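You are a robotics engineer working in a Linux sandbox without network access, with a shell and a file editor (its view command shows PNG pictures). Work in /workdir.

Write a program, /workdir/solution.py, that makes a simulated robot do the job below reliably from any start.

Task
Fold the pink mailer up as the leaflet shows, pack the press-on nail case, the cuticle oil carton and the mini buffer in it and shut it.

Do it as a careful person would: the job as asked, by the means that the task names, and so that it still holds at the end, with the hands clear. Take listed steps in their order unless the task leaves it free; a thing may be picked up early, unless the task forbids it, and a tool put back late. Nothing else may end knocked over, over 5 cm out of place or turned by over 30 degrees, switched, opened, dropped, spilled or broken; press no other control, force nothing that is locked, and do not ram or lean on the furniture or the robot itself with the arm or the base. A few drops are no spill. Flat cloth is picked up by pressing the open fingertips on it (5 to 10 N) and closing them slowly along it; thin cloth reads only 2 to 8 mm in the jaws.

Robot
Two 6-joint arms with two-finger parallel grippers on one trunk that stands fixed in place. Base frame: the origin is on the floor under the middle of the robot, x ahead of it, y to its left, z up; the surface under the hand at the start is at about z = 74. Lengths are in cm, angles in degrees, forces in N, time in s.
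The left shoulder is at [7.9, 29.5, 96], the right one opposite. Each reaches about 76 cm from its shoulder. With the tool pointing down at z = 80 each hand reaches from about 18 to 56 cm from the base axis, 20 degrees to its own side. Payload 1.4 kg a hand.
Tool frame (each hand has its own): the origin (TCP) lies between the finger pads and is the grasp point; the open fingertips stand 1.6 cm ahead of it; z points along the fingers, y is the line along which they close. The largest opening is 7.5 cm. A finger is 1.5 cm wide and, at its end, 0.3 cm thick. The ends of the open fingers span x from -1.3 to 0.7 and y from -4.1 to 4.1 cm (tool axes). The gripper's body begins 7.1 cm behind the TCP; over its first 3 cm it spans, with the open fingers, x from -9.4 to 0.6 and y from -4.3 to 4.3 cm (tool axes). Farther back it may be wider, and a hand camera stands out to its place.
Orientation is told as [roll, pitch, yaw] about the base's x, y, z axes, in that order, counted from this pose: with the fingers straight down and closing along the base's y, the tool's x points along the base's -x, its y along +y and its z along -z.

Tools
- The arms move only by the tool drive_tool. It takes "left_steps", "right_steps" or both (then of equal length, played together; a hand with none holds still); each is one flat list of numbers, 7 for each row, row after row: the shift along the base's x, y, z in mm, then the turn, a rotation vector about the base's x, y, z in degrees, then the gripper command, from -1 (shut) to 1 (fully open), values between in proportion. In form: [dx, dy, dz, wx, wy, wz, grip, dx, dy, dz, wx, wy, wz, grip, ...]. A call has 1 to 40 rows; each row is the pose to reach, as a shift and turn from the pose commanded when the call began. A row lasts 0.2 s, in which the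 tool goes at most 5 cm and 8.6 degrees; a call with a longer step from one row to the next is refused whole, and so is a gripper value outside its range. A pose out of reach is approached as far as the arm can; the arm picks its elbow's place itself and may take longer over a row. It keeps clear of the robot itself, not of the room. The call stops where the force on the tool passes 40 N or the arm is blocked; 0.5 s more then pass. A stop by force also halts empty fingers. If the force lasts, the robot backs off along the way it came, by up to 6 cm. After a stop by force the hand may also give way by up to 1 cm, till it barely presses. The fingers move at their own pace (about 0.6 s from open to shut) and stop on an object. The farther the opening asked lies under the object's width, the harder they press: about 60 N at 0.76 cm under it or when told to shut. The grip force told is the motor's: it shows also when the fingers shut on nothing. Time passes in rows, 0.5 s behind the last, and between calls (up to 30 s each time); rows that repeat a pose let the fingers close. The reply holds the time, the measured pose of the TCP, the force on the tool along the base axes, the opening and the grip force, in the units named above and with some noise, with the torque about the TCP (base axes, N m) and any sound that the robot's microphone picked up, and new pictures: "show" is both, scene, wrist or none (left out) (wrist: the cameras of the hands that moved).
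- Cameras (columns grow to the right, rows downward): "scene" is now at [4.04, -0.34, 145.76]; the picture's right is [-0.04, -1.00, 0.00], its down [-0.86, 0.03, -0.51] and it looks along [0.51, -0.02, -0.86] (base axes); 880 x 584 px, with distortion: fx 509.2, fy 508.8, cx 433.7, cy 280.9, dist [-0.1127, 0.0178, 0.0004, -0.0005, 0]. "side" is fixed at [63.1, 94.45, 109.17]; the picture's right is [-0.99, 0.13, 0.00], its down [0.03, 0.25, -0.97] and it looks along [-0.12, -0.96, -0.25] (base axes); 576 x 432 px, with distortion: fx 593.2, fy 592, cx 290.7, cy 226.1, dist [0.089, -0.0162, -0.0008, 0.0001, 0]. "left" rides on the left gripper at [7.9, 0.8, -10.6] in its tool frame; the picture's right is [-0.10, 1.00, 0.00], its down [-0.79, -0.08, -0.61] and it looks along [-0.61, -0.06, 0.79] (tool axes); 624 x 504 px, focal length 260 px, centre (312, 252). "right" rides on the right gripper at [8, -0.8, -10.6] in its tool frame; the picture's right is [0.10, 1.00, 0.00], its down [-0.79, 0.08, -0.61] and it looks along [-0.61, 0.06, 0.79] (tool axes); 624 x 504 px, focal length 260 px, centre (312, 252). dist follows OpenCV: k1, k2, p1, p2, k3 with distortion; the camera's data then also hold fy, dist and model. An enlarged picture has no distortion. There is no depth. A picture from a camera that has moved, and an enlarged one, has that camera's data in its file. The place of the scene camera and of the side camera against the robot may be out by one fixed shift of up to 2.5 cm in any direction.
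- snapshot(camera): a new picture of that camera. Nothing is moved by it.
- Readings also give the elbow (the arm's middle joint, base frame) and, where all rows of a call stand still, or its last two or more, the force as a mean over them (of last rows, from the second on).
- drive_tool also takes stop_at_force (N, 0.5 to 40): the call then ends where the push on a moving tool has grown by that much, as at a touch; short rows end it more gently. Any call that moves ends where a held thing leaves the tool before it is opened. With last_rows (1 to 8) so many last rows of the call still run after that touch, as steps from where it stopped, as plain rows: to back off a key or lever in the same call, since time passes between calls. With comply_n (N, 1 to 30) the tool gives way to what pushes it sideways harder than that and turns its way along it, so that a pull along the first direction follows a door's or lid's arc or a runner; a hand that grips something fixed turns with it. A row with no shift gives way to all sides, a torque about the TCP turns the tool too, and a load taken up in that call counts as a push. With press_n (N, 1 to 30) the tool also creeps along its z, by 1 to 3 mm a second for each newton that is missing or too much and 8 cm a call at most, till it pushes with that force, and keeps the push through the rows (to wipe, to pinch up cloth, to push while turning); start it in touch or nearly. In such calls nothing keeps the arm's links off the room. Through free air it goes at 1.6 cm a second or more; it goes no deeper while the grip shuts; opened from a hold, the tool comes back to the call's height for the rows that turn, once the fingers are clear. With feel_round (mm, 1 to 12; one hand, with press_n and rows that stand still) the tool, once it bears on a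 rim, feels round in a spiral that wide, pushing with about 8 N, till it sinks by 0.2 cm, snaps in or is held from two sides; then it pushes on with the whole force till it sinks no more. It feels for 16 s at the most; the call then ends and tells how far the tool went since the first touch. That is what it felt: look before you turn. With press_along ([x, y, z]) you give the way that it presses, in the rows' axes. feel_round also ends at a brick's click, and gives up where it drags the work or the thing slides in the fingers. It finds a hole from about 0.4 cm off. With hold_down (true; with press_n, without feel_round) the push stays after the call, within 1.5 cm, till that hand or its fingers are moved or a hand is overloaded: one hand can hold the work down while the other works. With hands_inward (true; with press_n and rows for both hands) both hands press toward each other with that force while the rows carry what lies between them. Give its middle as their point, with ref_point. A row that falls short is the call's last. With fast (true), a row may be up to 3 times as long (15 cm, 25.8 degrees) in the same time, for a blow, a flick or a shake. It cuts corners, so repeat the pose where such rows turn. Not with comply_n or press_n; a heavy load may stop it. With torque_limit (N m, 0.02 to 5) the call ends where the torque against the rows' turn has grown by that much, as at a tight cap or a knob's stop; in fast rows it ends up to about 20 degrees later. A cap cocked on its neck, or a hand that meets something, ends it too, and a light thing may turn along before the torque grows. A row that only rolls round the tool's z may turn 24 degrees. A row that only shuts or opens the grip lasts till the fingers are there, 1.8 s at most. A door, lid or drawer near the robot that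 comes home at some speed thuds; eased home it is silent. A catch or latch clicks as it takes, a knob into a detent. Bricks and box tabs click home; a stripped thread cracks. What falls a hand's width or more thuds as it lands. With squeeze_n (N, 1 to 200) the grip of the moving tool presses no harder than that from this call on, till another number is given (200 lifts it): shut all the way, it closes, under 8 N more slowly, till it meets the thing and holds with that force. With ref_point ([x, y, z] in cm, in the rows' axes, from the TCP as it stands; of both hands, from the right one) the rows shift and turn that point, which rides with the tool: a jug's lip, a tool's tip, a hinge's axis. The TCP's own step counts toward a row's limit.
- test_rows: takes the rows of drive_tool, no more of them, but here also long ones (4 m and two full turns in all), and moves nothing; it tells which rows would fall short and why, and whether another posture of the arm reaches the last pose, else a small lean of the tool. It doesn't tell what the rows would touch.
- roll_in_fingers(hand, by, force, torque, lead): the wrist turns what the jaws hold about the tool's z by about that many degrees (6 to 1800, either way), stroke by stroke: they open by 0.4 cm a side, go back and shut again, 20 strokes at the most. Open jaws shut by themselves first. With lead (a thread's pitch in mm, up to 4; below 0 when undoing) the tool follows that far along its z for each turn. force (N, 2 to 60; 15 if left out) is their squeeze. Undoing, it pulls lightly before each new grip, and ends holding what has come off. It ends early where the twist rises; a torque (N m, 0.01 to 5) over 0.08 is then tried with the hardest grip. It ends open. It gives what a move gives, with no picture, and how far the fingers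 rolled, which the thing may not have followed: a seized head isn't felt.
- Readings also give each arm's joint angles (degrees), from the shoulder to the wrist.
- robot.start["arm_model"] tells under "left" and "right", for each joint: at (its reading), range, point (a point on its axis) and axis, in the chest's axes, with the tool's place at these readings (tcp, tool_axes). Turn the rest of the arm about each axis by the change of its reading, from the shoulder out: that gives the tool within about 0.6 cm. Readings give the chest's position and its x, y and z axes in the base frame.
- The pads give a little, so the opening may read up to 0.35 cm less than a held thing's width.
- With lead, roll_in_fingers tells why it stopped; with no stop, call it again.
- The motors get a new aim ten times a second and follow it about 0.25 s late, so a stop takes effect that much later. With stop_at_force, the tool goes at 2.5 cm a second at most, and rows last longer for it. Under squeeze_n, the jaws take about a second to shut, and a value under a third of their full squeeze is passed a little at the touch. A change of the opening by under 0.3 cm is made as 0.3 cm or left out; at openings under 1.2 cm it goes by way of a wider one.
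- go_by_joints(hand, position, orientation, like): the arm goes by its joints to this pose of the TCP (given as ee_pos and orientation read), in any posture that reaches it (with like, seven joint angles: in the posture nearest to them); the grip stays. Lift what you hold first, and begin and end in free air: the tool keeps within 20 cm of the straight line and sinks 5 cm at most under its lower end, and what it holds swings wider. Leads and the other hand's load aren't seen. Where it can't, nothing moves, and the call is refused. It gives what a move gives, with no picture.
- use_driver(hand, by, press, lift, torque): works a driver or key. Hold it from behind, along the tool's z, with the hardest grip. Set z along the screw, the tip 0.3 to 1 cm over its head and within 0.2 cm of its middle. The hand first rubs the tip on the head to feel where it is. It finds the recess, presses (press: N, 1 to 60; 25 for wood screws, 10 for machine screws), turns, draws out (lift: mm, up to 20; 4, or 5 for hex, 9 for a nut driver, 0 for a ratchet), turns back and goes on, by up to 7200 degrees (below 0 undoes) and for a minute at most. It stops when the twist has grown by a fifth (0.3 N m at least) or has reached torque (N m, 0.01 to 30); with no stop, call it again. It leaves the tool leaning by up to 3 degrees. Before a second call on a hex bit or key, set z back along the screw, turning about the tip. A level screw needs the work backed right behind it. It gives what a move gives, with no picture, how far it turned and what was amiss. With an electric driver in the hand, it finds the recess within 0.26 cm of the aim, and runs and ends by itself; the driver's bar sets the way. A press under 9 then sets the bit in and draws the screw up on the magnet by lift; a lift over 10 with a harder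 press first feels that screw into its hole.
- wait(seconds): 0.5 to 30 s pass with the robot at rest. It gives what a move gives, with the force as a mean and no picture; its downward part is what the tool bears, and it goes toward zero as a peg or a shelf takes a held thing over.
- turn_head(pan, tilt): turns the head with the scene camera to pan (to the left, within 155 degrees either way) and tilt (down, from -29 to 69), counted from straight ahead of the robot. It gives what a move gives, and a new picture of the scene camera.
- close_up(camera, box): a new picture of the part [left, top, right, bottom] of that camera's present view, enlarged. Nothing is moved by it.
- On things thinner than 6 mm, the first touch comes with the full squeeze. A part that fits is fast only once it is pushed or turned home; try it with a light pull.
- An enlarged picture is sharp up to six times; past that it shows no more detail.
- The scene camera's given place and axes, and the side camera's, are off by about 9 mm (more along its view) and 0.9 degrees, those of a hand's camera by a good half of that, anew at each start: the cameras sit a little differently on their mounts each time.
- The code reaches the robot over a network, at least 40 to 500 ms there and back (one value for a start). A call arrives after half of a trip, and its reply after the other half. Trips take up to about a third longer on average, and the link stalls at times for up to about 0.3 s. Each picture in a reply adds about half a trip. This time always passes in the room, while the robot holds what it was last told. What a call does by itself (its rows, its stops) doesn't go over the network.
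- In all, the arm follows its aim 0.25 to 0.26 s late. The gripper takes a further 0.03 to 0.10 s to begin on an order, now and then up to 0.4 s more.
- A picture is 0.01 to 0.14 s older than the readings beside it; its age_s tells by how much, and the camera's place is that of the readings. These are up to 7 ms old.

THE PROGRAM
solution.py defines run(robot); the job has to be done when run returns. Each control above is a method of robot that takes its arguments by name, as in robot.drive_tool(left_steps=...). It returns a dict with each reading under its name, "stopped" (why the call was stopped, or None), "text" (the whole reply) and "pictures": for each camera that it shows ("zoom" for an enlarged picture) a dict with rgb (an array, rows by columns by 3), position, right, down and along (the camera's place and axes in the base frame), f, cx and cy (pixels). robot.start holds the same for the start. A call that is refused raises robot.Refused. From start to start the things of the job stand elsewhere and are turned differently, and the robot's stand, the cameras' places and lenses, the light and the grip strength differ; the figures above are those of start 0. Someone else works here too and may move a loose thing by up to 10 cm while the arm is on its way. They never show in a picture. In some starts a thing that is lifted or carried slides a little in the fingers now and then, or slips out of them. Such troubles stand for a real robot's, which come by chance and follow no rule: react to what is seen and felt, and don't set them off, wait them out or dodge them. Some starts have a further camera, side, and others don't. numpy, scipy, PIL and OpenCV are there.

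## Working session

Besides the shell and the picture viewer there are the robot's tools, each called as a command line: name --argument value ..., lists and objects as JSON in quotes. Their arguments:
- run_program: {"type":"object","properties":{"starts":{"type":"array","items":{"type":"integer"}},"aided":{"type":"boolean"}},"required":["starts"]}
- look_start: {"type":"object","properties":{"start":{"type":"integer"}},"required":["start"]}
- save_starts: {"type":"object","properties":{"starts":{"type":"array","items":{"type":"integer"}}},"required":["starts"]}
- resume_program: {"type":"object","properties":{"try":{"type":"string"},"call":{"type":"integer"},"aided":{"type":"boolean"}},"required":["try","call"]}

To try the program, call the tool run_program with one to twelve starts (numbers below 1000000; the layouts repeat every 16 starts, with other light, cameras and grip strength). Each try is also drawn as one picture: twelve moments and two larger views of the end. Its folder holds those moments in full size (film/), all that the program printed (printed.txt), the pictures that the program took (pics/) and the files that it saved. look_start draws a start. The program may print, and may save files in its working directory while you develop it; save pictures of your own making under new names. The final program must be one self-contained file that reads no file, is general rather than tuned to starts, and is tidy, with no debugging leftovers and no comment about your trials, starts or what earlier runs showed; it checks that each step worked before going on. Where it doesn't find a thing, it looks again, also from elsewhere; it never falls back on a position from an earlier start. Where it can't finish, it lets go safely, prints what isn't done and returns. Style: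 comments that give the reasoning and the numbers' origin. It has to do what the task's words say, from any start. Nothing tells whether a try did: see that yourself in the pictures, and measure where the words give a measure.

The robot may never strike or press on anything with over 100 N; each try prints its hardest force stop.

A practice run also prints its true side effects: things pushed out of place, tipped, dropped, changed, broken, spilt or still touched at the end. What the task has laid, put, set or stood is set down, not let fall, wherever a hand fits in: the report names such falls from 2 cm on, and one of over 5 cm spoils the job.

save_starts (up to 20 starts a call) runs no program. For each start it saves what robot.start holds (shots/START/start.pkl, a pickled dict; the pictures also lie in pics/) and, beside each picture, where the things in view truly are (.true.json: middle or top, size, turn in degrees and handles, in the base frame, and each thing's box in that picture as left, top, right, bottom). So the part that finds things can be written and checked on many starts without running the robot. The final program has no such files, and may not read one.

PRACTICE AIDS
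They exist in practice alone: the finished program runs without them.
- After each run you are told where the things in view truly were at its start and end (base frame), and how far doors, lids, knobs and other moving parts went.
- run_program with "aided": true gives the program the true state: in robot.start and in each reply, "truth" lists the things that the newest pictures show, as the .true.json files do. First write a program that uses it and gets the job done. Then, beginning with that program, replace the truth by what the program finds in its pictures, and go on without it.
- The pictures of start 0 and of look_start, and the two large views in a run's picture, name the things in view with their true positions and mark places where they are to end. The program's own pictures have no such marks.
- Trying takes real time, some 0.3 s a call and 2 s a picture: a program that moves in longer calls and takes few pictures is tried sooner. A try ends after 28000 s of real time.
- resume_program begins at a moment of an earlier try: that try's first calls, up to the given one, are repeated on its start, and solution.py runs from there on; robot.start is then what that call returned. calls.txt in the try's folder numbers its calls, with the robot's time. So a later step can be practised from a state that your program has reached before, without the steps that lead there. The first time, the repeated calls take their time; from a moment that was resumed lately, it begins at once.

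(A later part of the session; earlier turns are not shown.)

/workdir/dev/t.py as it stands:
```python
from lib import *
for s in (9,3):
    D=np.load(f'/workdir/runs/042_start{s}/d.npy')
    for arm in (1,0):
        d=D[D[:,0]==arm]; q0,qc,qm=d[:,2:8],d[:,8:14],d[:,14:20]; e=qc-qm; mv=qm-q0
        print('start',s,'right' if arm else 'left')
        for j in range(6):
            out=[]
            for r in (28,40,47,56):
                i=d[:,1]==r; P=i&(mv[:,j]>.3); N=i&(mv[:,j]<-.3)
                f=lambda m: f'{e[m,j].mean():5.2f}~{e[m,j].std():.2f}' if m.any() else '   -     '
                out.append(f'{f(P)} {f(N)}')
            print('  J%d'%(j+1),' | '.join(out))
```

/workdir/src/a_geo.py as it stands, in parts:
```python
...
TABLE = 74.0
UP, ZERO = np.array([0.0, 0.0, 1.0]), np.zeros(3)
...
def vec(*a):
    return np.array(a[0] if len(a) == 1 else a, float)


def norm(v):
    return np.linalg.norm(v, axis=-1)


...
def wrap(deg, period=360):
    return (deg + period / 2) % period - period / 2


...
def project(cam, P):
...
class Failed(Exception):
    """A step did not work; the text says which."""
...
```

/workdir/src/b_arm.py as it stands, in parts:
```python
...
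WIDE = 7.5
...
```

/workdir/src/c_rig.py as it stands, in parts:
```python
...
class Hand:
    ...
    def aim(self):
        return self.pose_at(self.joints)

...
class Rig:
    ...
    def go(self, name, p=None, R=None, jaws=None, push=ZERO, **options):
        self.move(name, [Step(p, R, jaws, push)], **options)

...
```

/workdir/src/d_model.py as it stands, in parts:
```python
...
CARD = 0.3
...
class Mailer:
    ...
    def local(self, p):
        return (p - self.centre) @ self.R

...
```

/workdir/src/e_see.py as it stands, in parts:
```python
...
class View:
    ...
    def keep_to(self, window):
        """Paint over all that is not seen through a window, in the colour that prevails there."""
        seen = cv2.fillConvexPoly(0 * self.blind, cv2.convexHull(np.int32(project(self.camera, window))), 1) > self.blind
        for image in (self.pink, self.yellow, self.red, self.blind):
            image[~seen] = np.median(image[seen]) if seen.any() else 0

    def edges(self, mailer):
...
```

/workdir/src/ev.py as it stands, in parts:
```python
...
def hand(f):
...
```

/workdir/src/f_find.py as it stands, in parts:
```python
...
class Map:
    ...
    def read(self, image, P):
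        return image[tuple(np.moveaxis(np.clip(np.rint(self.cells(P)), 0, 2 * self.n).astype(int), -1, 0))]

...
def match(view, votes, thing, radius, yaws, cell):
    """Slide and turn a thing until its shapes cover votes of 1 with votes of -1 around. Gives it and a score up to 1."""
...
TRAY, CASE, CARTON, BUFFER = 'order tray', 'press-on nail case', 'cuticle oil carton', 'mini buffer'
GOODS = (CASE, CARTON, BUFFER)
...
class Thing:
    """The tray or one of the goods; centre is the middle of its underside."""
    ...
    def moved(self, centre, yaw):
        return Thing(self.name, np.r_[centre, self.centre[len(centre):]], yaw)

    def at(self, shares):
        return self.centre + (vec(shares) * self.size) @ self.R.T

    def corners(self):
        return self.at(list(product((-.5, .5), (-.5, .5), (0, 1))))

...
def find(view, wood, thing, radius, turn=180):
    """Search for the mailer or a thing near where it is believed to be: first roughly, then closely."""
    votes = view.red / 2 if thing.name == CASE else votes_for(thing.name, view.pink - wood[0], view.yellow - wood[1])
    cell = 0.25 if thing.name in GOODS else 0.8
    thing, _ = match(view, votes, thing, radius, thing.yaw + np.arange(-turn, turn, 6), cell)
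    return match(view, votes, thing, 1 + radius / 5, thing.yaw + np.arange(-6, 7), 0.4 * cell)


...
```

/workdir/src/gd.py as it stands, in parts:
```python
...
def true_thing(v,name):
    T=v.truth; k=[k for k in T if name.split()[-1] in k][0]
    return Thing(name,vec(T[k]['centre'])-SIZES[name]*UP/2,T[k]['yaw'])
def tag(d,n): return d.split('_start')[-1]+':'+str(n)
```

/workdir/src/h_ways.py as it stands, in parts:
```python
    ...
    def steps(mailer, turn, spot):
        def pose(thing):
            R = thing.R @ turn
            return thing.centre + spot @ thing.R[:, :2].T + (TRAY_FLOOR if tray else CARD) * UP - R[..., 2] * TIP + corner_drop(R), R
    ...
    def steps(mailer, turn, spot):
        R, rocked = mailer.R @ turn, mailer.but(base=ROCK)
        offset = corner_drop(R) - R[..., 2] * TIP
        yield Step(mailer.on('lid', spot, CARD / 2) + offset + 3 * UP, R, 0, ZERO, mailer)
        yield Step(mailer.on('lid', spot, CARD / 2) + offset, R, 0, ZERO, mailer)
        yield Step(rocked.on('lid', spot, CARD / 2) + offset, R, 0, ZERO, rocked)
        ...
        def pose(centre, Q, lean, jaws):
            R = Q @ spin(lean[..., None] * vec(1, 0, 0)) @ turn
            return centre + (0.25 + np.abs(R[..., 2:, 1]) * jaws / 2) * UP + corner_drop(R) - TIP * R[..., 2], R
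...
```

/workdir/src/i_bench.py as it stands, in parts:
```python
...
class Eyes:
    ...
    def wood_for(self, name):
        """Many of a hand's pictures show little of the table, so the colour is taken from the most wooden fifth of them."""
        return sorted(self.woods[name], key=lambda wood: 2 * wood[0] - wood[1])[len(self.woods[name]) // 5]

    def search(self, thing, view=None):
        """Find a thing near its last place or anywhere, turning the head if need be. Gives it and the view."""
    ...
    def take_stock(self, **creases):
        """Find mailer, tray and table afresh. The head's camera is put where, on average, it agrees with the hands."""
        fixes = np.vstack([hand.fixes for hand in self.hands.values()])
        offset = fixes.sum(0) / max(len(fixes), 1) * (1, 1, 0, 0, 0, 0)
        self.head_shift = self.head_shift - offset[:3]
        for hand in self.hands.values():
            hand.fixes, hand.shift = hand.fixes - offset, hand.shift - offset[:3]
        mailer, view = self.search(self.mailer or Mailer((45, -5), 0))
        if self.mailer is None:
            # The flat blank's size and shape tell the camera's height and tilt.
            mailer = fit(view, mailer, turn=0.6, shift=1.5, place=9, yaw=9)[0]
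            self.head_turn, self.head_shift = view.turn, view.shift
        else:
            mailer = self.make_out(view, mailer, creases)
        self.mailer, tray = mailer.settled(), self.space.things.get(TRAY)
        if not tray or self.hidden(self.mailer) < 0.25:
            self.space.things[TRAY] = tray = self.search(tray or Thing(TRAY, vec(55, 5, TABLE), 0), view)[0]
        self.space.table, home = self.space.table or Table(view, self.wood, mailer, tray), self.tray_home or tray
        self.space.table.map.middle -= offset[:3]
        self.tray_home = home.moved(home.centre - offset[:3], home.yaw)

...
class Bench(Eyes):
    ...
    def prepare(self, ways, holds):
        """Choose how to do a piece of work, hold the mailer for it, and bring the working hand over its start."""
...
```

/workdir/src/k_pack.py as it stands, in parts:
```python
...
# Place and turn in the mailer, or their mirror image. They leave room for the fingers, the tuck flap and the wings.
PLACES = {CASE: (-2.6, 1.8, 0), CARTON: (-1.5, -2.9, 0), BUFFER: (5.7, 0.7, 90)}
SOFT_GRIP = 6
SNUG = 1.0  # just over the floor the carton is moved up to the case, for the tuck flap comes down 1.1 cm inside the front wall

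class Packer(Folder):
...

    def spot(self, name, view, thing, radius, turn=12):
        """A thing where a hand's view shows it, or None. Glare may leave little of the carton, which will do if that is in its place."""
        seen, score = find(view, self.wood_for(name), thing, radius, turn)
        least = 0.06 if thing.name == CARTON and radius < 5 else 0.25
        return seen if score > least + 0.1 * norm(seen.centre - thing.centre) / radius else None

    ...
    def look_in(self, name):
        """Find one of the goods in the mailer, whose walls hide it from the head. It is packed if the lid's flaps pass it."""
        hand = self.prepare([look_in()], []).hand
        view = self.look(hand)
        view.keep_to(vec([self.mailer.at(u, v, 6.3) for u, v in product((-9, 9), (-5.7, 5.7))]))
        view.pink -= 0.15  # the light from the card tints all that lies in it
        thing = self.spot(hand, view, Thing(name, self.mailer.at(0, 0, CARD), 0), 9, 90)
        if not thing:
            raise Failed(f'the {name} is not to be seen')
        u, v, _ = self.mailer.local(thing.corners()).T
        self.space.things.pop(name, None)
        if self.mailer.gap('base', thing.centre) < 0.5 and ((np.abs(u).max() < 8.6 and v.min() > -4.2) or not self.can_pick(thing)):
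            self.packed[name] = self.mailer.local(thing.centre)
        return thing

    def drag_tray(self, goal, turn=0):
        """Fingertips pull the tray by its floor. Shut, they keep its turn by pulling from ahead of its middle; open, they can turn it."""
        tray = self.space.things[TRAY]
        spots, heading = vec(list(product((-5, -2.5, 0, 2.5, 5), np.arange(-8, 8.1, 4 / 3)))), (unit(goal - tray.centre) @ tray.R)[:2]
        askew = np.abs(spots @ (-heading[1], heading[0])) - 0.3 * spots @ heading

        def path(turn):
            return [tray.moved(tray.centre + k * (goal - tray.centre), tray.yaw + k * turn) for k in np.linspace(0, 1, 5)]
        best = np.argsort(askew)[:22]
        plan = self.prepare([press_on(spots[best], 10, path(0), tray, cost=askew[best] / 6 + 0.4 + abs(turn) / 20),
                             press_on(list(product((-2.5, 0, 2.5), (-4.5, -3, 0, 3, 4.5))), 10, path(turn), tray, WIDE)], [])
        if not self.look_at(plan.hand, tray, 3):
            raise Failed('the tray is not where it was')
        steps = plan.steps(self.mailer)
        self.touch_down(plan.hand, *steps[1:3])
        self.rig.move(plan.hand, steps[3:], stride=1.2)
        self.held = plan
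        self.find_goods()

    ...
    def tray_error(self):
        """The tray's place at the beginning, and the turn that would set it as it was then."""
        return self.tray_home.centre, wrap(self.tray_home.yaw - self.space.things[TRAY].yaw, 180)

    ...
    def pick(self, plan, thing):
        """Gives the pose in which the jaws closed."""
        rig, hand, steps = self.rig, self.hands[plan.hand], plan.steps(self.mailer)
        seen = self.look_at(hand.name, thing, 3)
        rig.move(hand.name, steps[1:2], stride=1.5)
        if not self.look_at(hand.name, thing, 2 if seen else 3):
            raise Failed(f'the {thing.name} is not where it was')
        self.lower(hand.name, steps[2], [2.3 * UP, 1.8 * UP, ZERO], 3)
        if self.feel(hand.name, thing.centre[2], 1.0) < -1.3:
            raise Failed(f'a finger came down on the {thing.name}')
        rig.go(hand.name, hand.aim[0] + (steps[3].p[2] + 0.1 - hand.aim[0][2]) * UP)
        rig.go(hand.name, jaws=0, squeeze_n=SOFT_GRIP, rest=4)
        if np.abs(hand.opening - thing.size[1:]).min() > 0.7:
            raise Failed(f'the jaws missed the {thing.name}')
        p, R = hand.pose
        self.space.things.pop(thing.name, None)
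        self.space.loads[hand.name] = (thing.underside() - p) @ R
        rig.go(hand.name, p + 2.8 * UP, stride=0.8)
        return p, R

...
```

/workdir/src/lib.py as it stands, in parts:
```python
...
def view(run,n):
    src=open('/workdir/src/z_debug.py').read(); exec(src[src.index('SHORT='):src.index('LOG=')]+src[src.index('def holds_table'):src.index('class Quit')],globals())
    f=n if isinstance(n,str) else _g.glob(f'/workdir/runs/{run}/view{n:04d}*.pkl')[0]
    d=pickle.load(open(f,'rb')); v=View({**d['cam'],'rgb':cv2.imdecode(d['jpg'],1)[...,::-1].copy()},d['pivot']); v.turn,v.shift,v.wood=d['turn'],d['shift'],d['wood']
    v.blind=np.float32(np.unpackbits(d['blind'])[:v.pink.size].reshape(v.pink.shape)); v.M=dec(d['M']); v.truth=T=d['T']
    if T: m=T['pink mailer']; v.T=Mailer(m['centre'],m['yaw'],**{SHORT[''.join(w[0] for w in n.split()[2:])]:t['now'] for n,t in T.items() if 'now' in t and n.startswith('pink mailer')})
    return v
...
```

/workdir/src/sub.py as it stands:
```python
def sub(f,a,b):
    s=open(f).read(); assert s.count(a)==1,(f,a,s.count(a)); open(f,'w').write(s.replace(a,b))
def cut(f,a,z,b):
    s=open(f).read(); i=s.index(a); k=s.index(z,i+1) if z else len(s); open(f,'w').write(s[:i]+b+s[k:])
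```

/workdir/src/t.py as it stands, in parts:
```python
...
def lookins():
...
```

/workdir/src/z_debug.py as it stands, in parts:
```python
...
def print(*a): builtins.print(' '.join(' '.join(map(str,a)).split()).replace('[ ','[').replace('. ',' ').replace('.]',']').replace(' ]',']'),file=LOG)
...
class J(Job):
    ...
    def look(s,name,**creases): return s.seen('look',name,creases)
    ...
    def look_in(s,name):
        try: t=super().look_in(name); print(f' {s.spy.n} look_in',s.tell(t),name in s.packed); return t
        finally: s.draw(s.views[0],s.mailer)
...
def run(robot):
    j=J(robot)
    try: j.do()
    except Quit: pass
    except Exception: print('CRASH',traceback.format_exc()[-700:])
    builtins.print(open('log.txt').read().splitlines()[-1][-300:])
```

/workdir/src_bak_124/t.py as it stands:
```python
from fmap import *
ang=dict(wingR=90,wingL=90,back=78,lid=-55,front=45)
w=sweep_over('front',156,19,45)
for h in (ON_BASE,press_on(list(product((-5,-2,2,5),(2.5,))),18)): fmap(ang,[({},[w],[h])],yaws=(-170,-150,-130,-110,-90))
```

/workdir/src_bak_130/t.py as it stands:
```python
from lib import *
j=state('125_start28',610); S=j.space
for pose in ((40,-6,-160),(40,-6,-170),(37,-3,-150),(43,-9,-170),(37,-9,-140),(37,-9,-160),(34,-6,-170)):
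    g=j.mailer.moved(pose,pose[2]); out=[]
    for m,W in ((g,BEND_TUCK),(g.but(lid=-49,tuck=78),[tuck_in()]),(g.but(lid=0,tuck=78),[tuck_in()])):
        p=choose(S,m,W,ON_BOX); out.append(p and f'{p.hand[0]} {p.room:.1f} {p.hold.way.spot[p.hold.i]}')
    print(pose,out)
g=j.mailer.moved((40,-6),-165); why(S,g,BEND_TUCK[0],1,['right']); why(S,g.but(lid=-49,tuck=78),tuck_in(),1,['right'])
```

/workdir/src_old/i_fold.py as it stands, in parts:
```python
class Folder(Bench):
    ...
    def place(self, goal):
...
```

```bash
cd /workdir/src; cat > t2.py <<'E'
from t import *
def two(c):
    d,n,h,name=c
    v=view(None,f'{d}/view{n:04d}{h}.pkl'); M=v.M
    W_=vec([M.at(u, w, 6.3) for u, w in product((-9, 9), (-5.7, 5.7))])
    v.keep_to(W_); wood=vec(v.pink[0,0],v.yellow[0,0])-(0.30,-0.11)
    out=[]
    for nm in GOODS:
        t=true_thing(v,nm); loc=v.T.local(t.centre); inside=abs(loc[0])<9 and abs(loc[1])<6
        th,s=find(v,wood,Thing(nm,M.at(0,0,CARD),0),9,90)
        out.append((nm,tag(d,n),inside,s,norm((M.local(th.centre)-loc)[:2])))
    return out
if __name__=='__main__':
    R=sum(Pool(2).map(two,list(lookins())),[])
    for k in GOODS:
        I=sorted([(round(s,2),round(e,1),t) for nm,t,i,s,e in R if nm==k and i]); O=sorted([(round(s,2),t) for nm,t,i,s,e in R if nm==k and not i])
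        print(k,'in',len(I),I[:8],'worst err',sorted(I,key=lambda e:-e[1])[:5]); print('  out',len(O),O[-6:])
E
time python3 t2.py | sed 's/np.float64//g'
```

```text
press-on nail case in 121 [(0.39, (0.8), '48:697'), (0.4, (0.7), '45:619'), (0.4, (0.7), '45:647'), (0.41, (0.7), '45:588'), (0.43, (6.6), '27:615'), (0.46, (0.3), '77:755'), (0.47, (0.4), '48:607'), (0.49, (0.2), '77:786')] worst err [(0.43, (6.6), '27:615'), (0.67, (1.6), '68:681'), (0.65, (1.0), '52:539'), (0.62, (0.9), '5:572'), (0.39, (0.8), '48:697')]
  out 5 [(0.12, '77:718'), (0.15, '56:499'), (0.17, '56:571'), (0.18, '56:527'), (0.18, '56:562')]
cuticle oil carton in 84 [(0.58, (0.0), '70:651'), (0.59, (0.1), '70:636'), (0.61, (0.1), '70:576'), (0.62, (0.2), '70:548'), (0.63, (0.2), '70:606'), (0.64, (0.2), '70:621'), (0.64, (0.4), '32:691'), (0.64, (0.4), '34:530')] worst err [(0.82, (1.1), '68:681'), (0.74, (0.7), '52:610'), (0.8, (0.6), '73:632'), (0.81, (0.6), '73:604'), (0.78, (0.5), '39:514')]
  out 42 [(0.18, '58:594'), (0.18, '63:566'), (0.19, '18:432'), (0.19, '44:591'), (0.19, '62:569'), (0.24, '74:664')]
mini buffer in 43 [(0.66, (0.2), '32:691'), (0.82, (0.2), '38:562'), (0.83, (0.9), '68:681'), (0.84, (0.2), '70:636'), (0.84, (0.2), '70:651'), (0.84, (0.3), '70:576'), (0.84, (0.3), '70:591'), (0.84, (0.3), '70:606')] worst err [(0.83, (0.9), '68:681'), (0.88, (0.6), '52:610'), (0.88, (0.5), '73:632'), (0.88, (0.5), '74:723'), (0.88, (0.4), '57:552')]
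  out 83 [(0.18, '35:583'), (0.18, '52:539'), (0.18, '59:592'), (0.18, '62:569'), (0.18, '66:592'), (0.18, '75:618')]
real	0m9.774s
user	0m15.567s
sys	0m1.102s
```

```bash
cd /workdir/src; for d in /workdir/runs/13[4-7]_start*; do r=$(basename $d); python3 - $r <<'E'
import sys,re,subprocess
r=sys.argv[1]; L=open(f'/workdir/runs/{r}/log.txt').read().splitlines() 
name=None
for l in L:
    m=re.match(r'== \d+ pack the (\S+)',l)
    if m: name=m[1]
    m=re.match(r'(\d+) PLAN pick_and_put',l)
    if m and name=='press-on':
        n=int(m[1]); out=subprocess.run(['./tt2',r,str(n+5),str(n+14)],capture_output=True,text=True).stdout.splitlines()
        print(r,n,re.search(r'z\[[^]]*\]',l)[0],' '.join(re.search(r'\[\S+ \S+ (\S+)\]',o)[1]+'/'+o.split(' o')[-1] for o in out if ' o' in o))
E
done 2>&1 | cut -c1-200; cat tt2; grep -n "def pick_and_put" -A32 h_ways.py; grep -n "def feel" -A22 i_bench.py
```

```text
134_start48 584 z[0.5 0.2 -0.8] 3.4/7.5 2.5/7.5 0.6/7.5 0.8/7.5 0.8/5.19 2.3/5.19 3.8/5.19 9.1/5.19
134_start49 533 z[0.5 0.2 -0.8] 4.5/7.5 2.6/7.5 1.1/7.5 1.3/7.5 1.5/5.25 3.6/5.25 4.3/5.25 8.6/5.25
134_start51 520 z[0.5 0.2 -0.8] 3.4/7.5 2.8/7.5 0.8/7.5 0.8/7.5 0.9/5.17 3.2/5.2 4.4/5.17 9.4/5.17
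134_start52 516 z[0.5 0.2 -0.8] 3.2/7.5 2.7/7.5 0.8/7.5 1/7.5 1/5.2 3.6/5.2 4.2/5.2 9.8/5.2
134_start53 506 z[0.5 0.2 -0.8] 3.6/7.49 2.9/7.49 0.7/7.49 0.9/7.49 0.9/5.2 2.9/5.2 4.6/5.2 9.4/5.2
134_start57 458 z[0.5 0.2 -0.8] 2.9/7.5 3.1/7.5 1.2/7.48 0.8/7.5 0.7/5.18 3.2/5.18 4.3/5.18 9.3/5.18
134_start58 570 z[0.5 0.2 -0.8] 3/7.49 2.8/7.49 0.5/7.49 0.8/7.49 0.8/5.21 2.4/5.21 4.2/5.21 8.6/5.21
134_start59 537 z[0.5 0.2 -0.8] 3.6/7.48 2.9/7.48 0.7/7.48 0.9/7.48 0.9/5.22 3/5.1 2.9/3.02 3.6/0.0 3.7/0.0 4/0.0
134_start59 569 z[0.5 0.2 -0.8] 3.7/7.51 2.7/7.51 0.7/7.48 0.9/7.48 0.9/5.22 3.2/5.22 4.6/5.22 9.4/5.22
134_start62 546 z[0.5 0.2 -0.8] 3/7.5 3/7.5 0.9/7.5 0.8/7.5 0.9/5.18 3.7/5.18 4.4/5.18 9.3/5.18
134_start63 542 z[0.5 0.2 -0.8] 3.8/7.5 3.8/7.5 1.2/7.5 1.5/7.5 1.5/5.22 3.1/5.22 4.2/5.22 8.6/5.22
137_start64 604 z[0.5 0.2 -0.8] 3.3/7.49 2.8/7.49 0.7/7.45 0.9/7.45 0.9/5.18 2.8/5.18 3.9/5.18 9/5.18
137_start66 538 z[0.5 0.2 -0.8] 3.3/7.45 3.1/7.45 0.7/7.45 0.8/7.45 0.9/5.18 3.4/5.18 4.6/5.18 9.5/5.18
137_start68 589 z[0.5 0.2 -0.8] 2.9/7.49 2.8/7.49 1.8/7.49 1.2/7.49 1.1/5.17 3.4/5.17 4.3/5.17 9.3/5.17
137_start70 482 z[0.5 0.2 -0.8] 3.6/7.45 2.8/7.45 0.6/7.45 1/7.45 1.1/5.19 3.1/5.19 4/5.19 9.8/5.19
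137_start71 567 z[0.5 0.2 -0.8] 3.2/7.5 2.9/7.5 0.9/7.5 0.8/7.5 0.8/5.18 3/5.18 4.2/5.18 9.3/5.18
137_start72 516 z[0.5 0.2 -0.8] 3.9/7.49 3.6/7.49 1.2/7.49 1.4/7.49 1.4/5.26 2.8/5.26 4.4/5.26 8.8/5.26
137_start73 520 z[0.5 0.2 -0.8] 3.2/7.5 2.8/7.5 0.9/7.48 0.8/7.48 0.8/5.2 3.3/5.2 4.2/5.2 9.1/5.2
137_start74 640 z[0.5 0.2 -0.8] 3.4/7.49 2.4/7.49 0.5/7.49 0.9/7.49 0.9/5.19 2.4/5.19 4.4/5.19 8.8/5.19
137_start75 595 z[0.5 0.2 -0.8] 3.9/7.49 1.9/7.49 0.7/7.49 1/7.49 1.1/5.17 2.9/5.17 4.5/5.17 9.3/5.17
137_start76 601 z[0.5 0.2 -0.8] 3.9/7.5 2.5/7.5 0.6/7.5 1/7.5 1.1/5.19 2.8/5.19 4.5/5.19 9.1/5.19
137_start77 582 z[0.5 0.2 -0.8] 4.8/7.51 2.7/7.51 1.3/7.51 2.1/7.51 2.4/0.0 2.4/0.0 2.7/0.0 3.1/0.0 3.1/3.0 8.6/3.0
137_start77 626 z[0.5 0.2 -0.8] 3.1/7.51 3/7.51 0.6/7.51 0.8/7.51 1/5.48 1.7/5.48 4.3/0.0 8.9/0.0
137_start77 655 z[0.5 0.2 -0.8] 3.6/7.51 2.6/7.51 0.7/7.51 0.9/7.51 0.9/5.48 2/5.51 4.4/3.44 9.4/0.0
137_start77 696 z[0.5 0.2 -0.8] 3.2/7.51 2.7/7.51 0.8/7.47 0.8/7.47 0.9/5.51 2.6/5.51 9.1/1.52 8.9/0.0
137_start77 733 z[0.5 0.2 -0.8] 3.3/7.51 2.8/7.51 1.5/7.47 1/7.51 1/5.18 3.2/5.18 9.2/5.18 8.2/5.18
137_start79 612 z[0.5 0.2 -0.8] 4.1/7.49 3.3/7.49 1.3/7.49 1.4/7.49 1.5/5.25 2.8/5.25 4.3/5.2 9.1/5.2
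#!/bin/bash
awk -v a=$2 -v b=$3 '$1>=a && $1<=b' /workdir/runs/$1/trace.txt | sed -E 's/push\[-?0 -?0 -?0\] //; s/ g[0-9.]+//; s/push/p/; s/tip//; s/lag//' | cut -c1-${W:-150}
342:def pick_and_put(thing, goals=()):
343-    """Goods are taken by their long sides and set down at one of the goals, each a place and a turn in the mailer."""
344-    width, wide = thing.size[1], min(WIDE, thing.size[1] + 2.8)
345-
346-    def steps(mailer, turn, spot):
347-        def pose(centre, Q, lean, jaws):
348-            R = Q @ spin(lean[..., None] * vec(1, 0, 0)) @ turn
349-            return centre + (0.25 + np.abs(R[..., 2:, 1]) * jaws / 2) * UP + corner_drop(R) - TIP * R[..., 2], R
350-        p, R = pose(thing.centre, thing.R, spot[..., 0], wide)
351-        yield Step(p + 7 * UP, R, wide, ZERO, mailer)
352-        yield Step(p + 2.5 * UP, R, wide, ZERO, mailer)
353-        yield Step(p, R, wide, ZERO, mailer)
354-        yield Step(*pose(thing.centre, thing.R, spot[..., 0], width), width, ZERO, mailer)
355-        if goals:
356-            p, R = pose(mailer.on('base', spot[..., 2:4], CARD / 2), mailer.R @ spin(spot[..., 4:] * UP), spot[..., 1], width)
357-            yield Step(p + 7.7 * UP, R, width, ZERO, mailer)
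358-            yield Step(p + 3 * UP, R, width + 0.9, ZERO, mailer)
359-            yield Step(p, R, width + 0.9, ZERO, mailer)
360-    # Jaws that lean across the thing still have to meet both its sides: open, one may be 1.3 cm higher than the other.
361-    most = atan2(1.3, wide)
362-    spots = vec([(a, b, *goal) for a, b, goal in product((0, -most, most), (0, -16, 16), goals or [()])])
363-    cost = np.abs(spots[:, 0]) / most * 0.7 + np.abs(spots[:, 1]) / 50
364-    return Way(steps, turns((0, 1), (0,), (0, -15, 15, -30, 30), (0, 180)), spots, ('table', *SIZES), cost=cost)
365-
366-
367-def look_in():
368-    """A hand's camera looks steeply down into the mailer."""
369-    def steps(mailer, turn, spot):
370-        R = mailer.R @ turn
371-        yield Step(mailer.on('base', spot, 24) + 8 * R[..., 0] * (1, 1, 0) - R @ CAMERA, R, WIDE, ZERO, mailer)
372-    R, lean = leaning((0, 15, 30))
373-    aimed = R[:, 2] @ unit(-CAMERA) < -cos(43)
374-    return Way(steps, (R[aimed], lean[aimed] / 40), [(0, 0)])
221:    def feel(self, name, level, most):
222-        """A fingertip that presses on something tells its own height better than the camera does."""
223-        hand = self.hands[name]
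224-        p, R = hand.pose
225-        error = level - (p + fingertip(R, hand.opening, -UP) - corner_drop(R))[2]
226-        hand.shift = hand.shift + np.clip(error, -most, most) * UP
227-        return error
228-
229-    def grip(self, plan, name):
230-        """Close on a panel. Gives the rest of the plan's steps for the spot and the turn at which the jaws did close."""
231-        rig, hand, steps = self.rig, self.hands[plan.hand], plan.steps(self.mailer)
232-        rig.move(hand.name, steps[:2], stride=1.5)
233-        rig.settle(hand.name, steps[1])
234-        rig.go(hand.name, jaws=0)
235-        (p, R), (Q, t) = hand.pose, steps[2].mailer.frame(name)
236-        if norm(p - steps[1].p) > 2 or hand.opening < CARD / 3:
237-            raise Failed('the jaws did not get over the card')
238-        return list(plan.way.steps(self.mailer, Q.T @ R, ((p + TIP * R[:, 2] - t) @ Q)[:2]))[2:]
239-
240-    def hold(self, plan, look=True):
241-        self.approach(plan)
242-        if not plan.way.pinched:
243-            if look:
```

```bash
cd /workdir/src; cat c_rig.py; sed -n 135,220p i_bench.py
```

```text
# ---------------------------------------------------------------- moving

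# Friction stops each joint this far short of its aim (read off aim and arrival in free moves, less a sixth).
SLACK = vec(0.28, 1.15, 0.85, 1.1, 1.0, 0.9)
# How far the joints' readings (degrees) and the head's camera (cm) are usually off, and the noise of a pose that a hand's camera gives.
USUAL_ERROR, SIGHTING_NOISE = vec(0.5, 0.6, 0.5, 2.7, 1.3, 2.5, 1.2, 1.2, 0.8), vec(0.3, 0.3, 0.3, 0.8, 0.8, 0.8)
HARDEST = 24  # N; with the friction in the readings this stays under the robot's stop at 40
# A pose to reach (None keeps the last), the force of the fingertips there, and the mailer as it then is.
Step = namedtuple('Step', 'p R jaws push mailer', defaults=(None, None, None, ZERO, None))
# A pose as it is commanded, the hand's state with it, and the number of the step that it leads to.
Row = namedtuple('Row', 'p R jaws state step')


def in_small_steps(steps):
    """The same path with a step about every millimetre."""
    path = [steps[0]]
    for a, b in zip(steps, steps[1:]):
        turn, n = rotvec(b.R @ a.R.T), int(10 * norm(b.p - a.p)) + 1
        path += [Step(a.p + k * (b.p - a.p), spin(k * turn) @ a.R, a.jaws + k * (b.jaws - a.jaws), a.push + k * (b.push - a.push),
                      a.mailer.toward(b.mailer.angle, k)) for k in np.arange(1, n + 1) / n]
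    return path


class Hand:
    """What is known of one hand. Poses are true ones: readings put right by the joints' bias and by what its camera last saw."""

    def __init__(self, name, reading):
        self.name = name
        self.bias, self.shift, self.turn = np.zeros(6), np.zeros(3), np.eye(3)
        self.mounts, self.fixes, self.causes = [], np.zeros((0, 6)), np.zeros((0, 9))
        self.read(reading)
        self.jaws = self.opening
        self.resume()

    def read(self, reading):
        turned = Rotation.from_euler('xyz', reading[self.name + '_orientation'], degrees=True).as_matrix()
        self.raw = vec(reading[self.name + '_ee_pos']), turned @ np.diag([-1.0, 1.0, -1.0])
        self.readings = ik(self.name, *self.raw)[0]
        self.opening = reading[self.name + '_opening']
        self.force = vec(reading[self.name + '_ft_force'])

    def resume(self):
        """After a stop the robot's aim is where the hand is."""
        self.joints, self.heading, self.push = self.readings, np.zeros(6), ZERO

    def check_aim(self):
        """Rows count from the last command, so an error in what that was would last. In free air it shows, beyond 4 mm of friction."""
        self.joints = self.readings + (self.joints - self.readings) * 0.4 / max(norm(self.pose[0] - self.aim[0]), 0.4)

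    def pose_at(self, joints):
        p, R = fk(self.name, joints + self.bias)
        return p + self.shift, self.turn @ R

    @property
    def pose(self):
        return self.pose_at(self.readings)

    @property
    def aim(self):
        return self.pose_at(self.joints)

    @property
    def state(self):
        return self.joints, self.heading, self.push

    def errors(self):
        """The joints' bias and the head's offset that best explain all that the camera has shown so far."""
        A, y = self.causes, (self.fixes / SIGHTING_NOISE).ravel()
        return np.split(np.linalg.solve(A.T @ A + np.diag(USUAL_ERROR ** -2), A.T @ y), [6])

    def put_right(self, shift, turn):
        p, R = self.pose[0] + shift, turn @ self.pose[1]
        self.fixes = np.vstack([self.fixes, np.r_[p - self.raw[0], rotvec(R @ self.raw[1].T)]])
        self.causes = np.vstack([self.causes, np.c_[slopes(self.name, self.readings), np.eye(6, 3)] / SIGHTING_NOISE[:, None]])
        self.bias = self.errors()[0]
        expected, Q = fk(self.name, self.readings + self.bias)
        self.shift, self.turn = p - expected, R @ Q.T

    def forget_posture(self):
        """What the bias does not explain holds only near the posture in which it was seen."""
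        self.shift, self.turn = self.errors()[1], np.eye(3)

    def command(self, p, R, push):
        q = ik(self.name, p - self.shift, self.turn.T @ R)[0] - self.bias
        self.heading = np.clip(self.heading + (q - self.joints) / 0.15, -1, 1)
        self.joints, self.push = q, push
        return self.commanded()

    def commanded(self):
        """Each joint is led by its slack and by what it yields to the push, so that the hand keeps its pose."""
        q = self.joints + SLACK * self.heading + give(self.name, self.joints, self.push)
        # Where a wrist joint would pass its limit, the whole hand is shifted instead.
        (p, R), (_, Q) = fk(self.name, q), fk(self.name, np.r_[q[:3], np.clip(q[3:], RANGES[3:, 0] + 2, RANGES[3:, 1] - 2)])
        return p + TIP * (R - Q)[:, 2], Q


class Rig:
    """The robot's calls, and the newest readings."""

    def __init__(self, robot):
        self.robot = robot
        self.hands = {name: Hand(name, robot.start) for name in HANDS}
        self.clicks = 0

    def call(self, name, **args):
        try:
            reply = getattr(self.robot, name)(**args)
        except self.robot.Refused as refusal:
            for hand in self.hands.values():
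                hand.resume()
            raise Failed(f'the robot refused a call: {refusal}') from refusal
        for hand in self.hands.values():
            if hand.name + '_ee_pos' in reply:
                hand.read(reply)
        self.clicks += sum(line.count('click') for line in reply['text'].splitlines() if 'heard' in line)
        return reply

    def picture(self, camera):
        return self.call('snapshot', camera=camera)['pictures'][camera]

    def rows(self, hand, steps, stride):
        """Rows through steps, by stride cm a row at most; 3.5 N of push count as a centimetre."""
        rows = [Row(*hand.commanded(), hand.jaws, hand.state, 0)]
        for number, step in enumerate(steps):
            (p, R), push = hand.aim, hand.push
            shift, turn = (ZERO if step.p is None else step.p - p), (ZERO if step.R is None else rotvec(step.R @ R.T))
            hand.jaws = hand.jaws if step.jaws is None else step.jaws
            n = int(max(norm(shift + (step.push - push) / 3.5) / stride, norm(turn) / 7) - 1e-3) + 1
            for k in np.arange(1, n + 1) / n:
                (a, Ra), (b, Rb) = rows[-1][:2], hand.command(p + shift * k, spin(turn * k) @ R, push + (step.push - push) * k)
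                w = rotvec(Rb @ Ra.T)
                parts = int(max(norm(b - a) / 4.9, norm(w) / 8.5)) + 1
                rows += [Row(a + (b - a) * j, spin(w * j) @ Ra, hand.jaws, hand.state, number) for j in np.arange(1, parts + 1) / parts]
        return rows

    def move(self, name, steps, stride=2.5, rest=0, **options):
        hand = self.hands[name]
        rows = self.rows(hand, steps, stride)
        rows += rows[-1:] * rest
        for first in range(0, len(rows) - 1, 40):
            reply = self.drive(name, rows[first:first + 41], **options)
            short = re.search(r'out of reach.*?\(row (\d+): (.*?);', reply['text'])
            if reply['stopped']:
                hand.resume()
                # Card that open jaws lean on counts as held, and the robot stops when it gives way. That is no harm.
                left = re.search(r'row (\d+).*held thing left', reply['stopped'])
                if left and hand.jaws > 0:
                    return self.move(name, steps[rows[first + int(left[1])].step:], stride, rest, **options)
                raise Failed(f"the {name} hand stopped: {reply['stopped']}")
            if short:
                p, R, _, (hand.joints, hand.heading, hand.push), _ = rows[first + int(short[1]) - 1]
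                if 'meet' in short[2]:
                    # Right at the robot's guard the next move might be refused too.
                    away = vec(2, 0, 0) if 'body' in short[2] else vec(0, -2 * MIRROR[name], 0)
                    self.drive(name, [(p, R), (p + away, R, hand.jaws)])
                    hand.joints = hand.joints + ik(name, p + away, R)[0] - ik(name, p, R)[0]
                raise OutOfReach(f'the {name} hand fell short: {short[2]}')

    def drive(self, name, rows, **options):
        """One call, from the pose in the first row through the poses and openings in the others."""
        p0, R0 = rows[0][:2]
        numbers = [float(v) for p, R, jaws, *_ in rows[1:] for v in (*(10 * (p - p0)), *rotvec(R @ R0.T), np.clip(2 * jaws / WIDE - 1, -1, 1))]
        return self.call('drive_tool', **{name + '_steps': numbers}, **options)

    def go(self, name, p=None, R=None, jaws=None, push=ZERO, **options):
        self.move(name, [Step(p, R, jaws, push)], **options)

    def follow(self, name, steps, pace=1.3, most=4.5, finger=ZERO):
        """Work along a path against a load that is only roughly known. Gives the mailer as far as it was bent.

        The aim gains a pace with each call, but in the direction that the path has where the lagging hand truly is.
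        If only one finger works, its side is given, so that the jaws may open or close on the way.
        """
        hand, path = self.hands[name], in_small_steps(steps)
        P = vec([step.p + fingertip(step.R, step.jaws, finger) for step in path])
        along = np.r_[0, np.cumsum(norm(np.diff(P, axis=0)))]
        tangents, i, lag, force, aside = unit(np.gradient(P, axis=0)), 0, 0.0, 0.0, np.zeros(3)
        while along[-1] - along[i] > 0.25 and lag < most and norm(hand.push) < HARDEST - 2 and norm(hand.force) < 29:
            k = min(np.searchsorted(along, along[i] + pace), len(P) - 1)
            soft, ahead = compliance(name, ik(name, path[k].p, path[k].R)[0]), tangents[k]
            # The arm is far stiffer in some directions, so the push that would undo a lag is kept within 30 degrees of the path.
            way = np.linalg.solve(soft, ahead)
            way = ahead + at_most(way / (way @ ahead) - ahead, 0.58)
            push = at_most(path[k].push + force * way + at_most(np.linalg.solve(soft, aside), 8), HARDEST)
            try:
                self.move(name, [path[k]._replace(push=push)], stride=0.7)
            except OutOfReach:
                lag = most
            tip = hand.pose[0] + fingertip(hand.pose[1], hand.opening, finger)
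            i += np.argmin(norm(P[i:k + 25] - tip))
            behind = max(along[k] - along[i], 0.3) if k == len(P) - 1 else along[k] - along[i]
            lag, force, aside = lag + behind, force + behind / (ahead @ soft @ way), aside + 0.6 * (P[i] - tip)
            aside = at_most(aside - tangents[i] * (aside @ tangents[i]), 2.5)
        return path[i].mailer

    def settle(self, name, step, within=0.2, tries=2):
        """Add what the hand still lacks of a pose to its aim. More than friction explains is a touch, and is left."""
        hand = self.hands[name]
        for _ in range(tries):
            p, R = hand.pose
            error = rotvec(step.R @ R.T)
            if norm(step.p - p) > 1.3 or (norm(step.p - p) < within and norm(error) < 2.5):
                break
            self.go(name, hand.aim[0] + 0.9 * (step.p - p), spin(0.7 * error) @ hand.aim[1], push=hand.push)



    def look(self, name, **creases):
        """Put a hand's pose right by what its camera shows of the mailer, and the creases that it is to work on."""
        view = self.hand_view(name, self.space.loads.get(name, ()))
        self.mailer = self.register(name, view, **creases).settled()
        self.put_right(name, view)
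        return view

    def measure(self, name, **creases):
        """See with two cameras what has become of the creases that a hand has worked on."""
        head, view = self.head_view(self.mailer.rims()), self.hand_view(name)
        mailer, found = fit(head, self.mailer, place=0.7, yaw=2.5, **creases)
        if found < 0.8 and self.held:
            # The work may have turned the mailer round the hand that holds it.
            pivot = self.hands[self.held.hand].pose[0]
            turned = [self.mailer.moved(pivot + rot(UP, by) @ (self.mailer.centre - pivot), self.mailer.yaw + by) for by in (-13, -6, 6, 13)]
            fits = [(mailer, found)] + [fit(head, state, place=0.7, yaw=2.5, **creases) for state in turned]
            mailer, found = fits[np.argmax([agreement(head, state) - 3 * (k > 0) for k, (state, _) in enumerate(fits)])]
        if found > 0.6:
            self.mailer = self.mailer.moved(mailer.centre, mailer.yaw)
        mailer = refine([head, view], self.register(name, view, **creases), 2.5, **creases)
        self.mailer = fit(view, mailer, turn=1, shift=0.3, reach=1, **doubts(mailer, 2.5))[0].settled()
        self.put_right(name, view)


class Bench(Eyes):
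    """Both hands at the mailer: getting about, holding it, and sliding it to where they can work on it."""

    held = None

    def travel(self, name, p, R, jaws=None):
        """Go to a pose through free air. With no jaws given, the grip stays as it is."""
        hand = self.hands[name]
        if norm(p - hand.aim[0]) > 15 or norm(rotvec(R @ hand.aim[1].T)) > 45:
            hand.forget_posture()
        slim = None if jaws is None else min(jaws, hand.jaws)
        for _ in range(2):
            poses, room = self.space.route(name, hand.aim, (p, R), hand.opening if slim is None else slim, self.mailer, self.balls(OTHER[name]))
            if room > -0.3:
                self.rig.move(name, [Step(*pose, slim) for pose in poses] + [Step(jaws=jaws)], stride=3.5)
                hand.check_aim()
                return
            if not self.held or self.held.hand == name:
                self.park(OTHER[name])
        raise Cramped(f'the {name} hand found no free way')

    def park(self, name):
        hand = self.hands[name]
        if norm(hand.aim[0] - PARKED[name][0]) > 6:
            if self.mailer:
                poses, _ = self.space.route(name, hand.aim, PARKED[name], hand.jaws, self.mailer, self.balls(OTHER[name]))
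            else:
                poses = zip(*fk(name, np.linspace(hand.joints, ik(name, *PARKED[name])[0], 12)))
            self.rig.move(name, [Step(*pose) for pose in poses] + [Step(jaws=WIDE)], stride=3.5, squeeze_n=200)
            hand.check_aim()

    def clear_view(self):
        self.let_go()
        for name in sorted(HANDS, key=lambda name: -self.hands[name].pose[0][2]):
            self.park(name)

    def survey(self, **creases):
        """Look at everything with the hands out of the way. A mailer that has rocked back is set on its base again."""
        self.clear_view()
        self.take_stock(**creases)
        if self.mailer.angle['base']:
            self.hold(self.plan([RIGHTING], []))
            self.mailer = self.mailer.but(base=0)
            self.clear_view()
            self.take_stock(**creases)

    def approach(self, plan):
        """Bring a hand to the first step of a plan. Its jaws stay open until its camera's mount is known."""
        step = plan.steps(self.mailer)[0]
        self.travel(plan.hand, step.p, step.R, WIDE if len(self.hands[plan.hand].mounts) < 3 else step.jaws)

    def touch_down(self, name, over, pressing):
        """Meet a surface at 2 cm a second, for a faster touch is a blow, and then press."""
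        self.rig.move(name, [over])
        self.rig.move(name, [pressing._replace(push=-6 * UP)], stride=0.4)
        # If it has met the surface early, the stiff arm would press far too hard.
        hand = self.hands[name]
        p, R = hand.pose
        hand.shift = hand.shift + np.clip((hand.aim[0] - p) @ R[:, 2], 0, 1) * R[:, 2]
        self.rig.move(name, [pressing], stride=0.8)
```

```bash
cd /workdir/src; cp -r /workdir/src /workdir/src_bak_137; cat > e1.py <<'E'
from sub import *
sub('k_pack.py','''        rig.go(hand.name, hand.aim[0] + (steps[3].p[2] + 0.1 - hand.aim[0][2]) * UP)
        rig.go(hand.name, jaws=0, squeeze_n=SOFT_GRIP, rest=4)
''','''        # Jaws that stay wider than the thing hold the tray's rim too. Then they take it again, above the rim.
        for height in steps[3].p[2] + (0.1, 0.75):
            rig.go(hand.name, hand.aim[0] + (height - hand.aim[0][2]) * UP)
            if hand.pose[0][2] > height + 0.35:
                rig.go(hand.name, hand.aim[0] + (height - hand.pose[0][2]) * UP)
            rig.go(hand.name, jaws=0, squeeze_n=SOFT_GRIP, rest=4)
            if hand.opening < thing.size[1] + 0.2:
                break
            rig.go(hand.name, jaws=hand.opening + 1, rest=2)
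''')
sub('k_pack.py','''    def spot(self, name, view, thing, radius, turn=12):
        """A thing where a hand's view shows it, or None. Glare may leave little of the carton, which will do if that is in its place."""
        seen, score = find(view, self.wood_for(name), thing, radius, turn)
        least = 0.06 if thing.name == CARTON and radius < 5 else 0.25
''','''    def spot(self, name, view, thing, radius, turn=12):
        """A thing where a hand's view shows it, or None. Glare may leave little of the carton, which will do if that is in its place."""
        seen, score = find(view, self.wood_for(name), thing, radius, turn)
        least = 0.06 if thing.name == CARTON else 0.25
''')
sub('k_pack.py','''        view.keep_to(vec([self.mailer.at(u, v, 6.3) for u, v in product((-9, 9), (-5.7, 5.7))]))
        view.pink -= 0.15  # the light from the card tints all that lies in it
        thing = self.spot(hand, view, Thing(name, self.mailer.at(0, 0, CARD), 0), 9, 90)
        if not thing:
            raise Failed(f'the {name} is not to be seen')
        u, v, _ = self.mailer.local(thing.corners()).T
        self.space.things.pop(name, None)
''','''        card = view.keep_to(vec([self.mailer.at(u, v, 6.3) for u, v in product((-9, 9), (-5.7, 5.7))]))
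        by_head = self.space.things.pop(name, None)
        by_hand, score = find(view, card - CARD_COLOUR, Thing(name, self.mailer.at(0, 0, CARD), 0), 9, 90)
        thing = by_hand if score > 0.3 else by_head
        if not thing:
            raise Failed(f'the {name} is not to be seen')
        u, v, _ = self.mailer.local(thing.corners()).T
''')
sub('k_pack.py','''        hand = self.prepare([look_in()], []).hand
        view = self.look(hand)
''','''        view = self.look(self.prepare([look_in()], []).hand)
''')
sub('k_pack.py','whose walls hide it from the head','whose walls may hide it from the head')
sub('k_pack.py','CARTON: (-1.5, -2.9, 0), BUFFER: (5.7, 0.7, 90)','CARTON: (-2.0, -2.9, 0), BUFFER: (5.8, 0.8, 90)')
sub('k_pack.py','SOFT_GRIP = 6\n','''SOFT_GRIP = 6  # N; the carton is light card
CARD_COLOUR = vec(0.3, -0.11)  # the mailer's inside, counted from the colour that the table would have in its pink light
''')
sub('k_pack.py','''        return self.tray_home.centre, wrap(self.tray_home.yaw - self.space.things[TRAY].yaw, 180)''','''        return self.tray_home.centre, self.tray_home.yaw - self.space.things[TRAY].yaw''')
sub('k_pack.py','''        best = np.argsort(askew)[:22]
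''','''        best, ample = np.argsort(askew)[:22], np.clip(1.5 * turn, -75, 75)  # the tray follows only part of the hand's turn
''')
sub('k_pack.py','10, path(turn), tray, WIDE)','10, path(ample), tray, WIDE)')
sub('e_see.py','''        """Paint over all that is not seen through a window, in the colour that prevails there."""
        seen = cv2.fillConvexPoly(0 * self.blind, cv2.convexHull(np.int32(project(self.camera, window))), 1) > self.blind
        for image in (self.pink, self.yellow, self.red, self.blind):
            image[~seen] = np.median(image[seen]) if seen.any() else 0
''','''        """Paint over all that is not seen through a window, in the colour that prevails there. Gives that colour."""
        seen = cv2.fillConvexPoly(0 * self.blind, cv2.convexHull(np.int32(project(self.camera, window))), 1) > self.blind
        images = self.pink, self.yellow, self.red, self.blind
        usual = vec([np.median(image[seen]) if seen.any() else 0 for image in images])
        for image, value in zip(images, usual):
            image[~seen] = value
        return usual[:2]
''')
sub('i_bench.py','''            self.space.things[TRAY] = tray = self.search(tray or Thing(TRAY, vec(55, 5, TABLE), 0), view)[0]
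''','''            before = tray or Thing(TRAY, vec(55, 5, TABLE), 0)
            seen = self.search(before, view)[0]
            # The tray looks the same when turned right round, so its turn is followed from one look to the next.
            self.space.things[TRAY] = tray = seen.moved(seen.centre, before.yaw + wrap(seen.yaw - before.yaw, 180))
''')
E
python3 e1.py; grep -n "def wrap" -A4 a_geo.py; cat z_debug.py | grep -n "look_in\|spot\|in_hand" | cut -c1-260; grep -h " o1\.[0-9]" /workdir/runs/137_start*/trace.txt | sed -E 's/.* o(1\.[0-9]+).*/\1/' | sort | uniq -c | awk '$2>1.55' | tr '\n' ' '
```

```text
53:def wrap(deg, period=360):
54-    return (deg + period / 2) % period - period / 2
55-
56-
57-def spin(w):
107:    def look_in(s,name):
108:        try: t=super().look_in(name); print(f' {s.spy.n} look_in',s.tell(t),name in s.packed); return t
110:    def in_hand(s,name,thing,*a):
111:        r=super().in_hand(name,thing,*a); print(f' {s.spy.n} in_hand',(r.centre-thing.centre)@thing.R); return r
118:        if apart(a,b)>.1: print(f'{s.spy.n} SLIDE',a,b,plan.way.spot[plan.i],plan.way.pinched or plan.steps(s.mailer)[-1].jaws)
125:            R=M.R.T@pl.steps(M)[-1].R; return f'{pl.hand[0]} {pl.way.spot[pl.i]} z{R[:,2]} x{R[:,0]}'
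     20 1.74      11 1.75      38 1.76      29 1.77      12 1.78      13 1.79       4 1.81       7 1.82       7 1.84       1 1.85       1 1.86       4 1.87       4 1.88       2 1.89       1 1.9       1 1.91       2 1.94       2 1.98 
```

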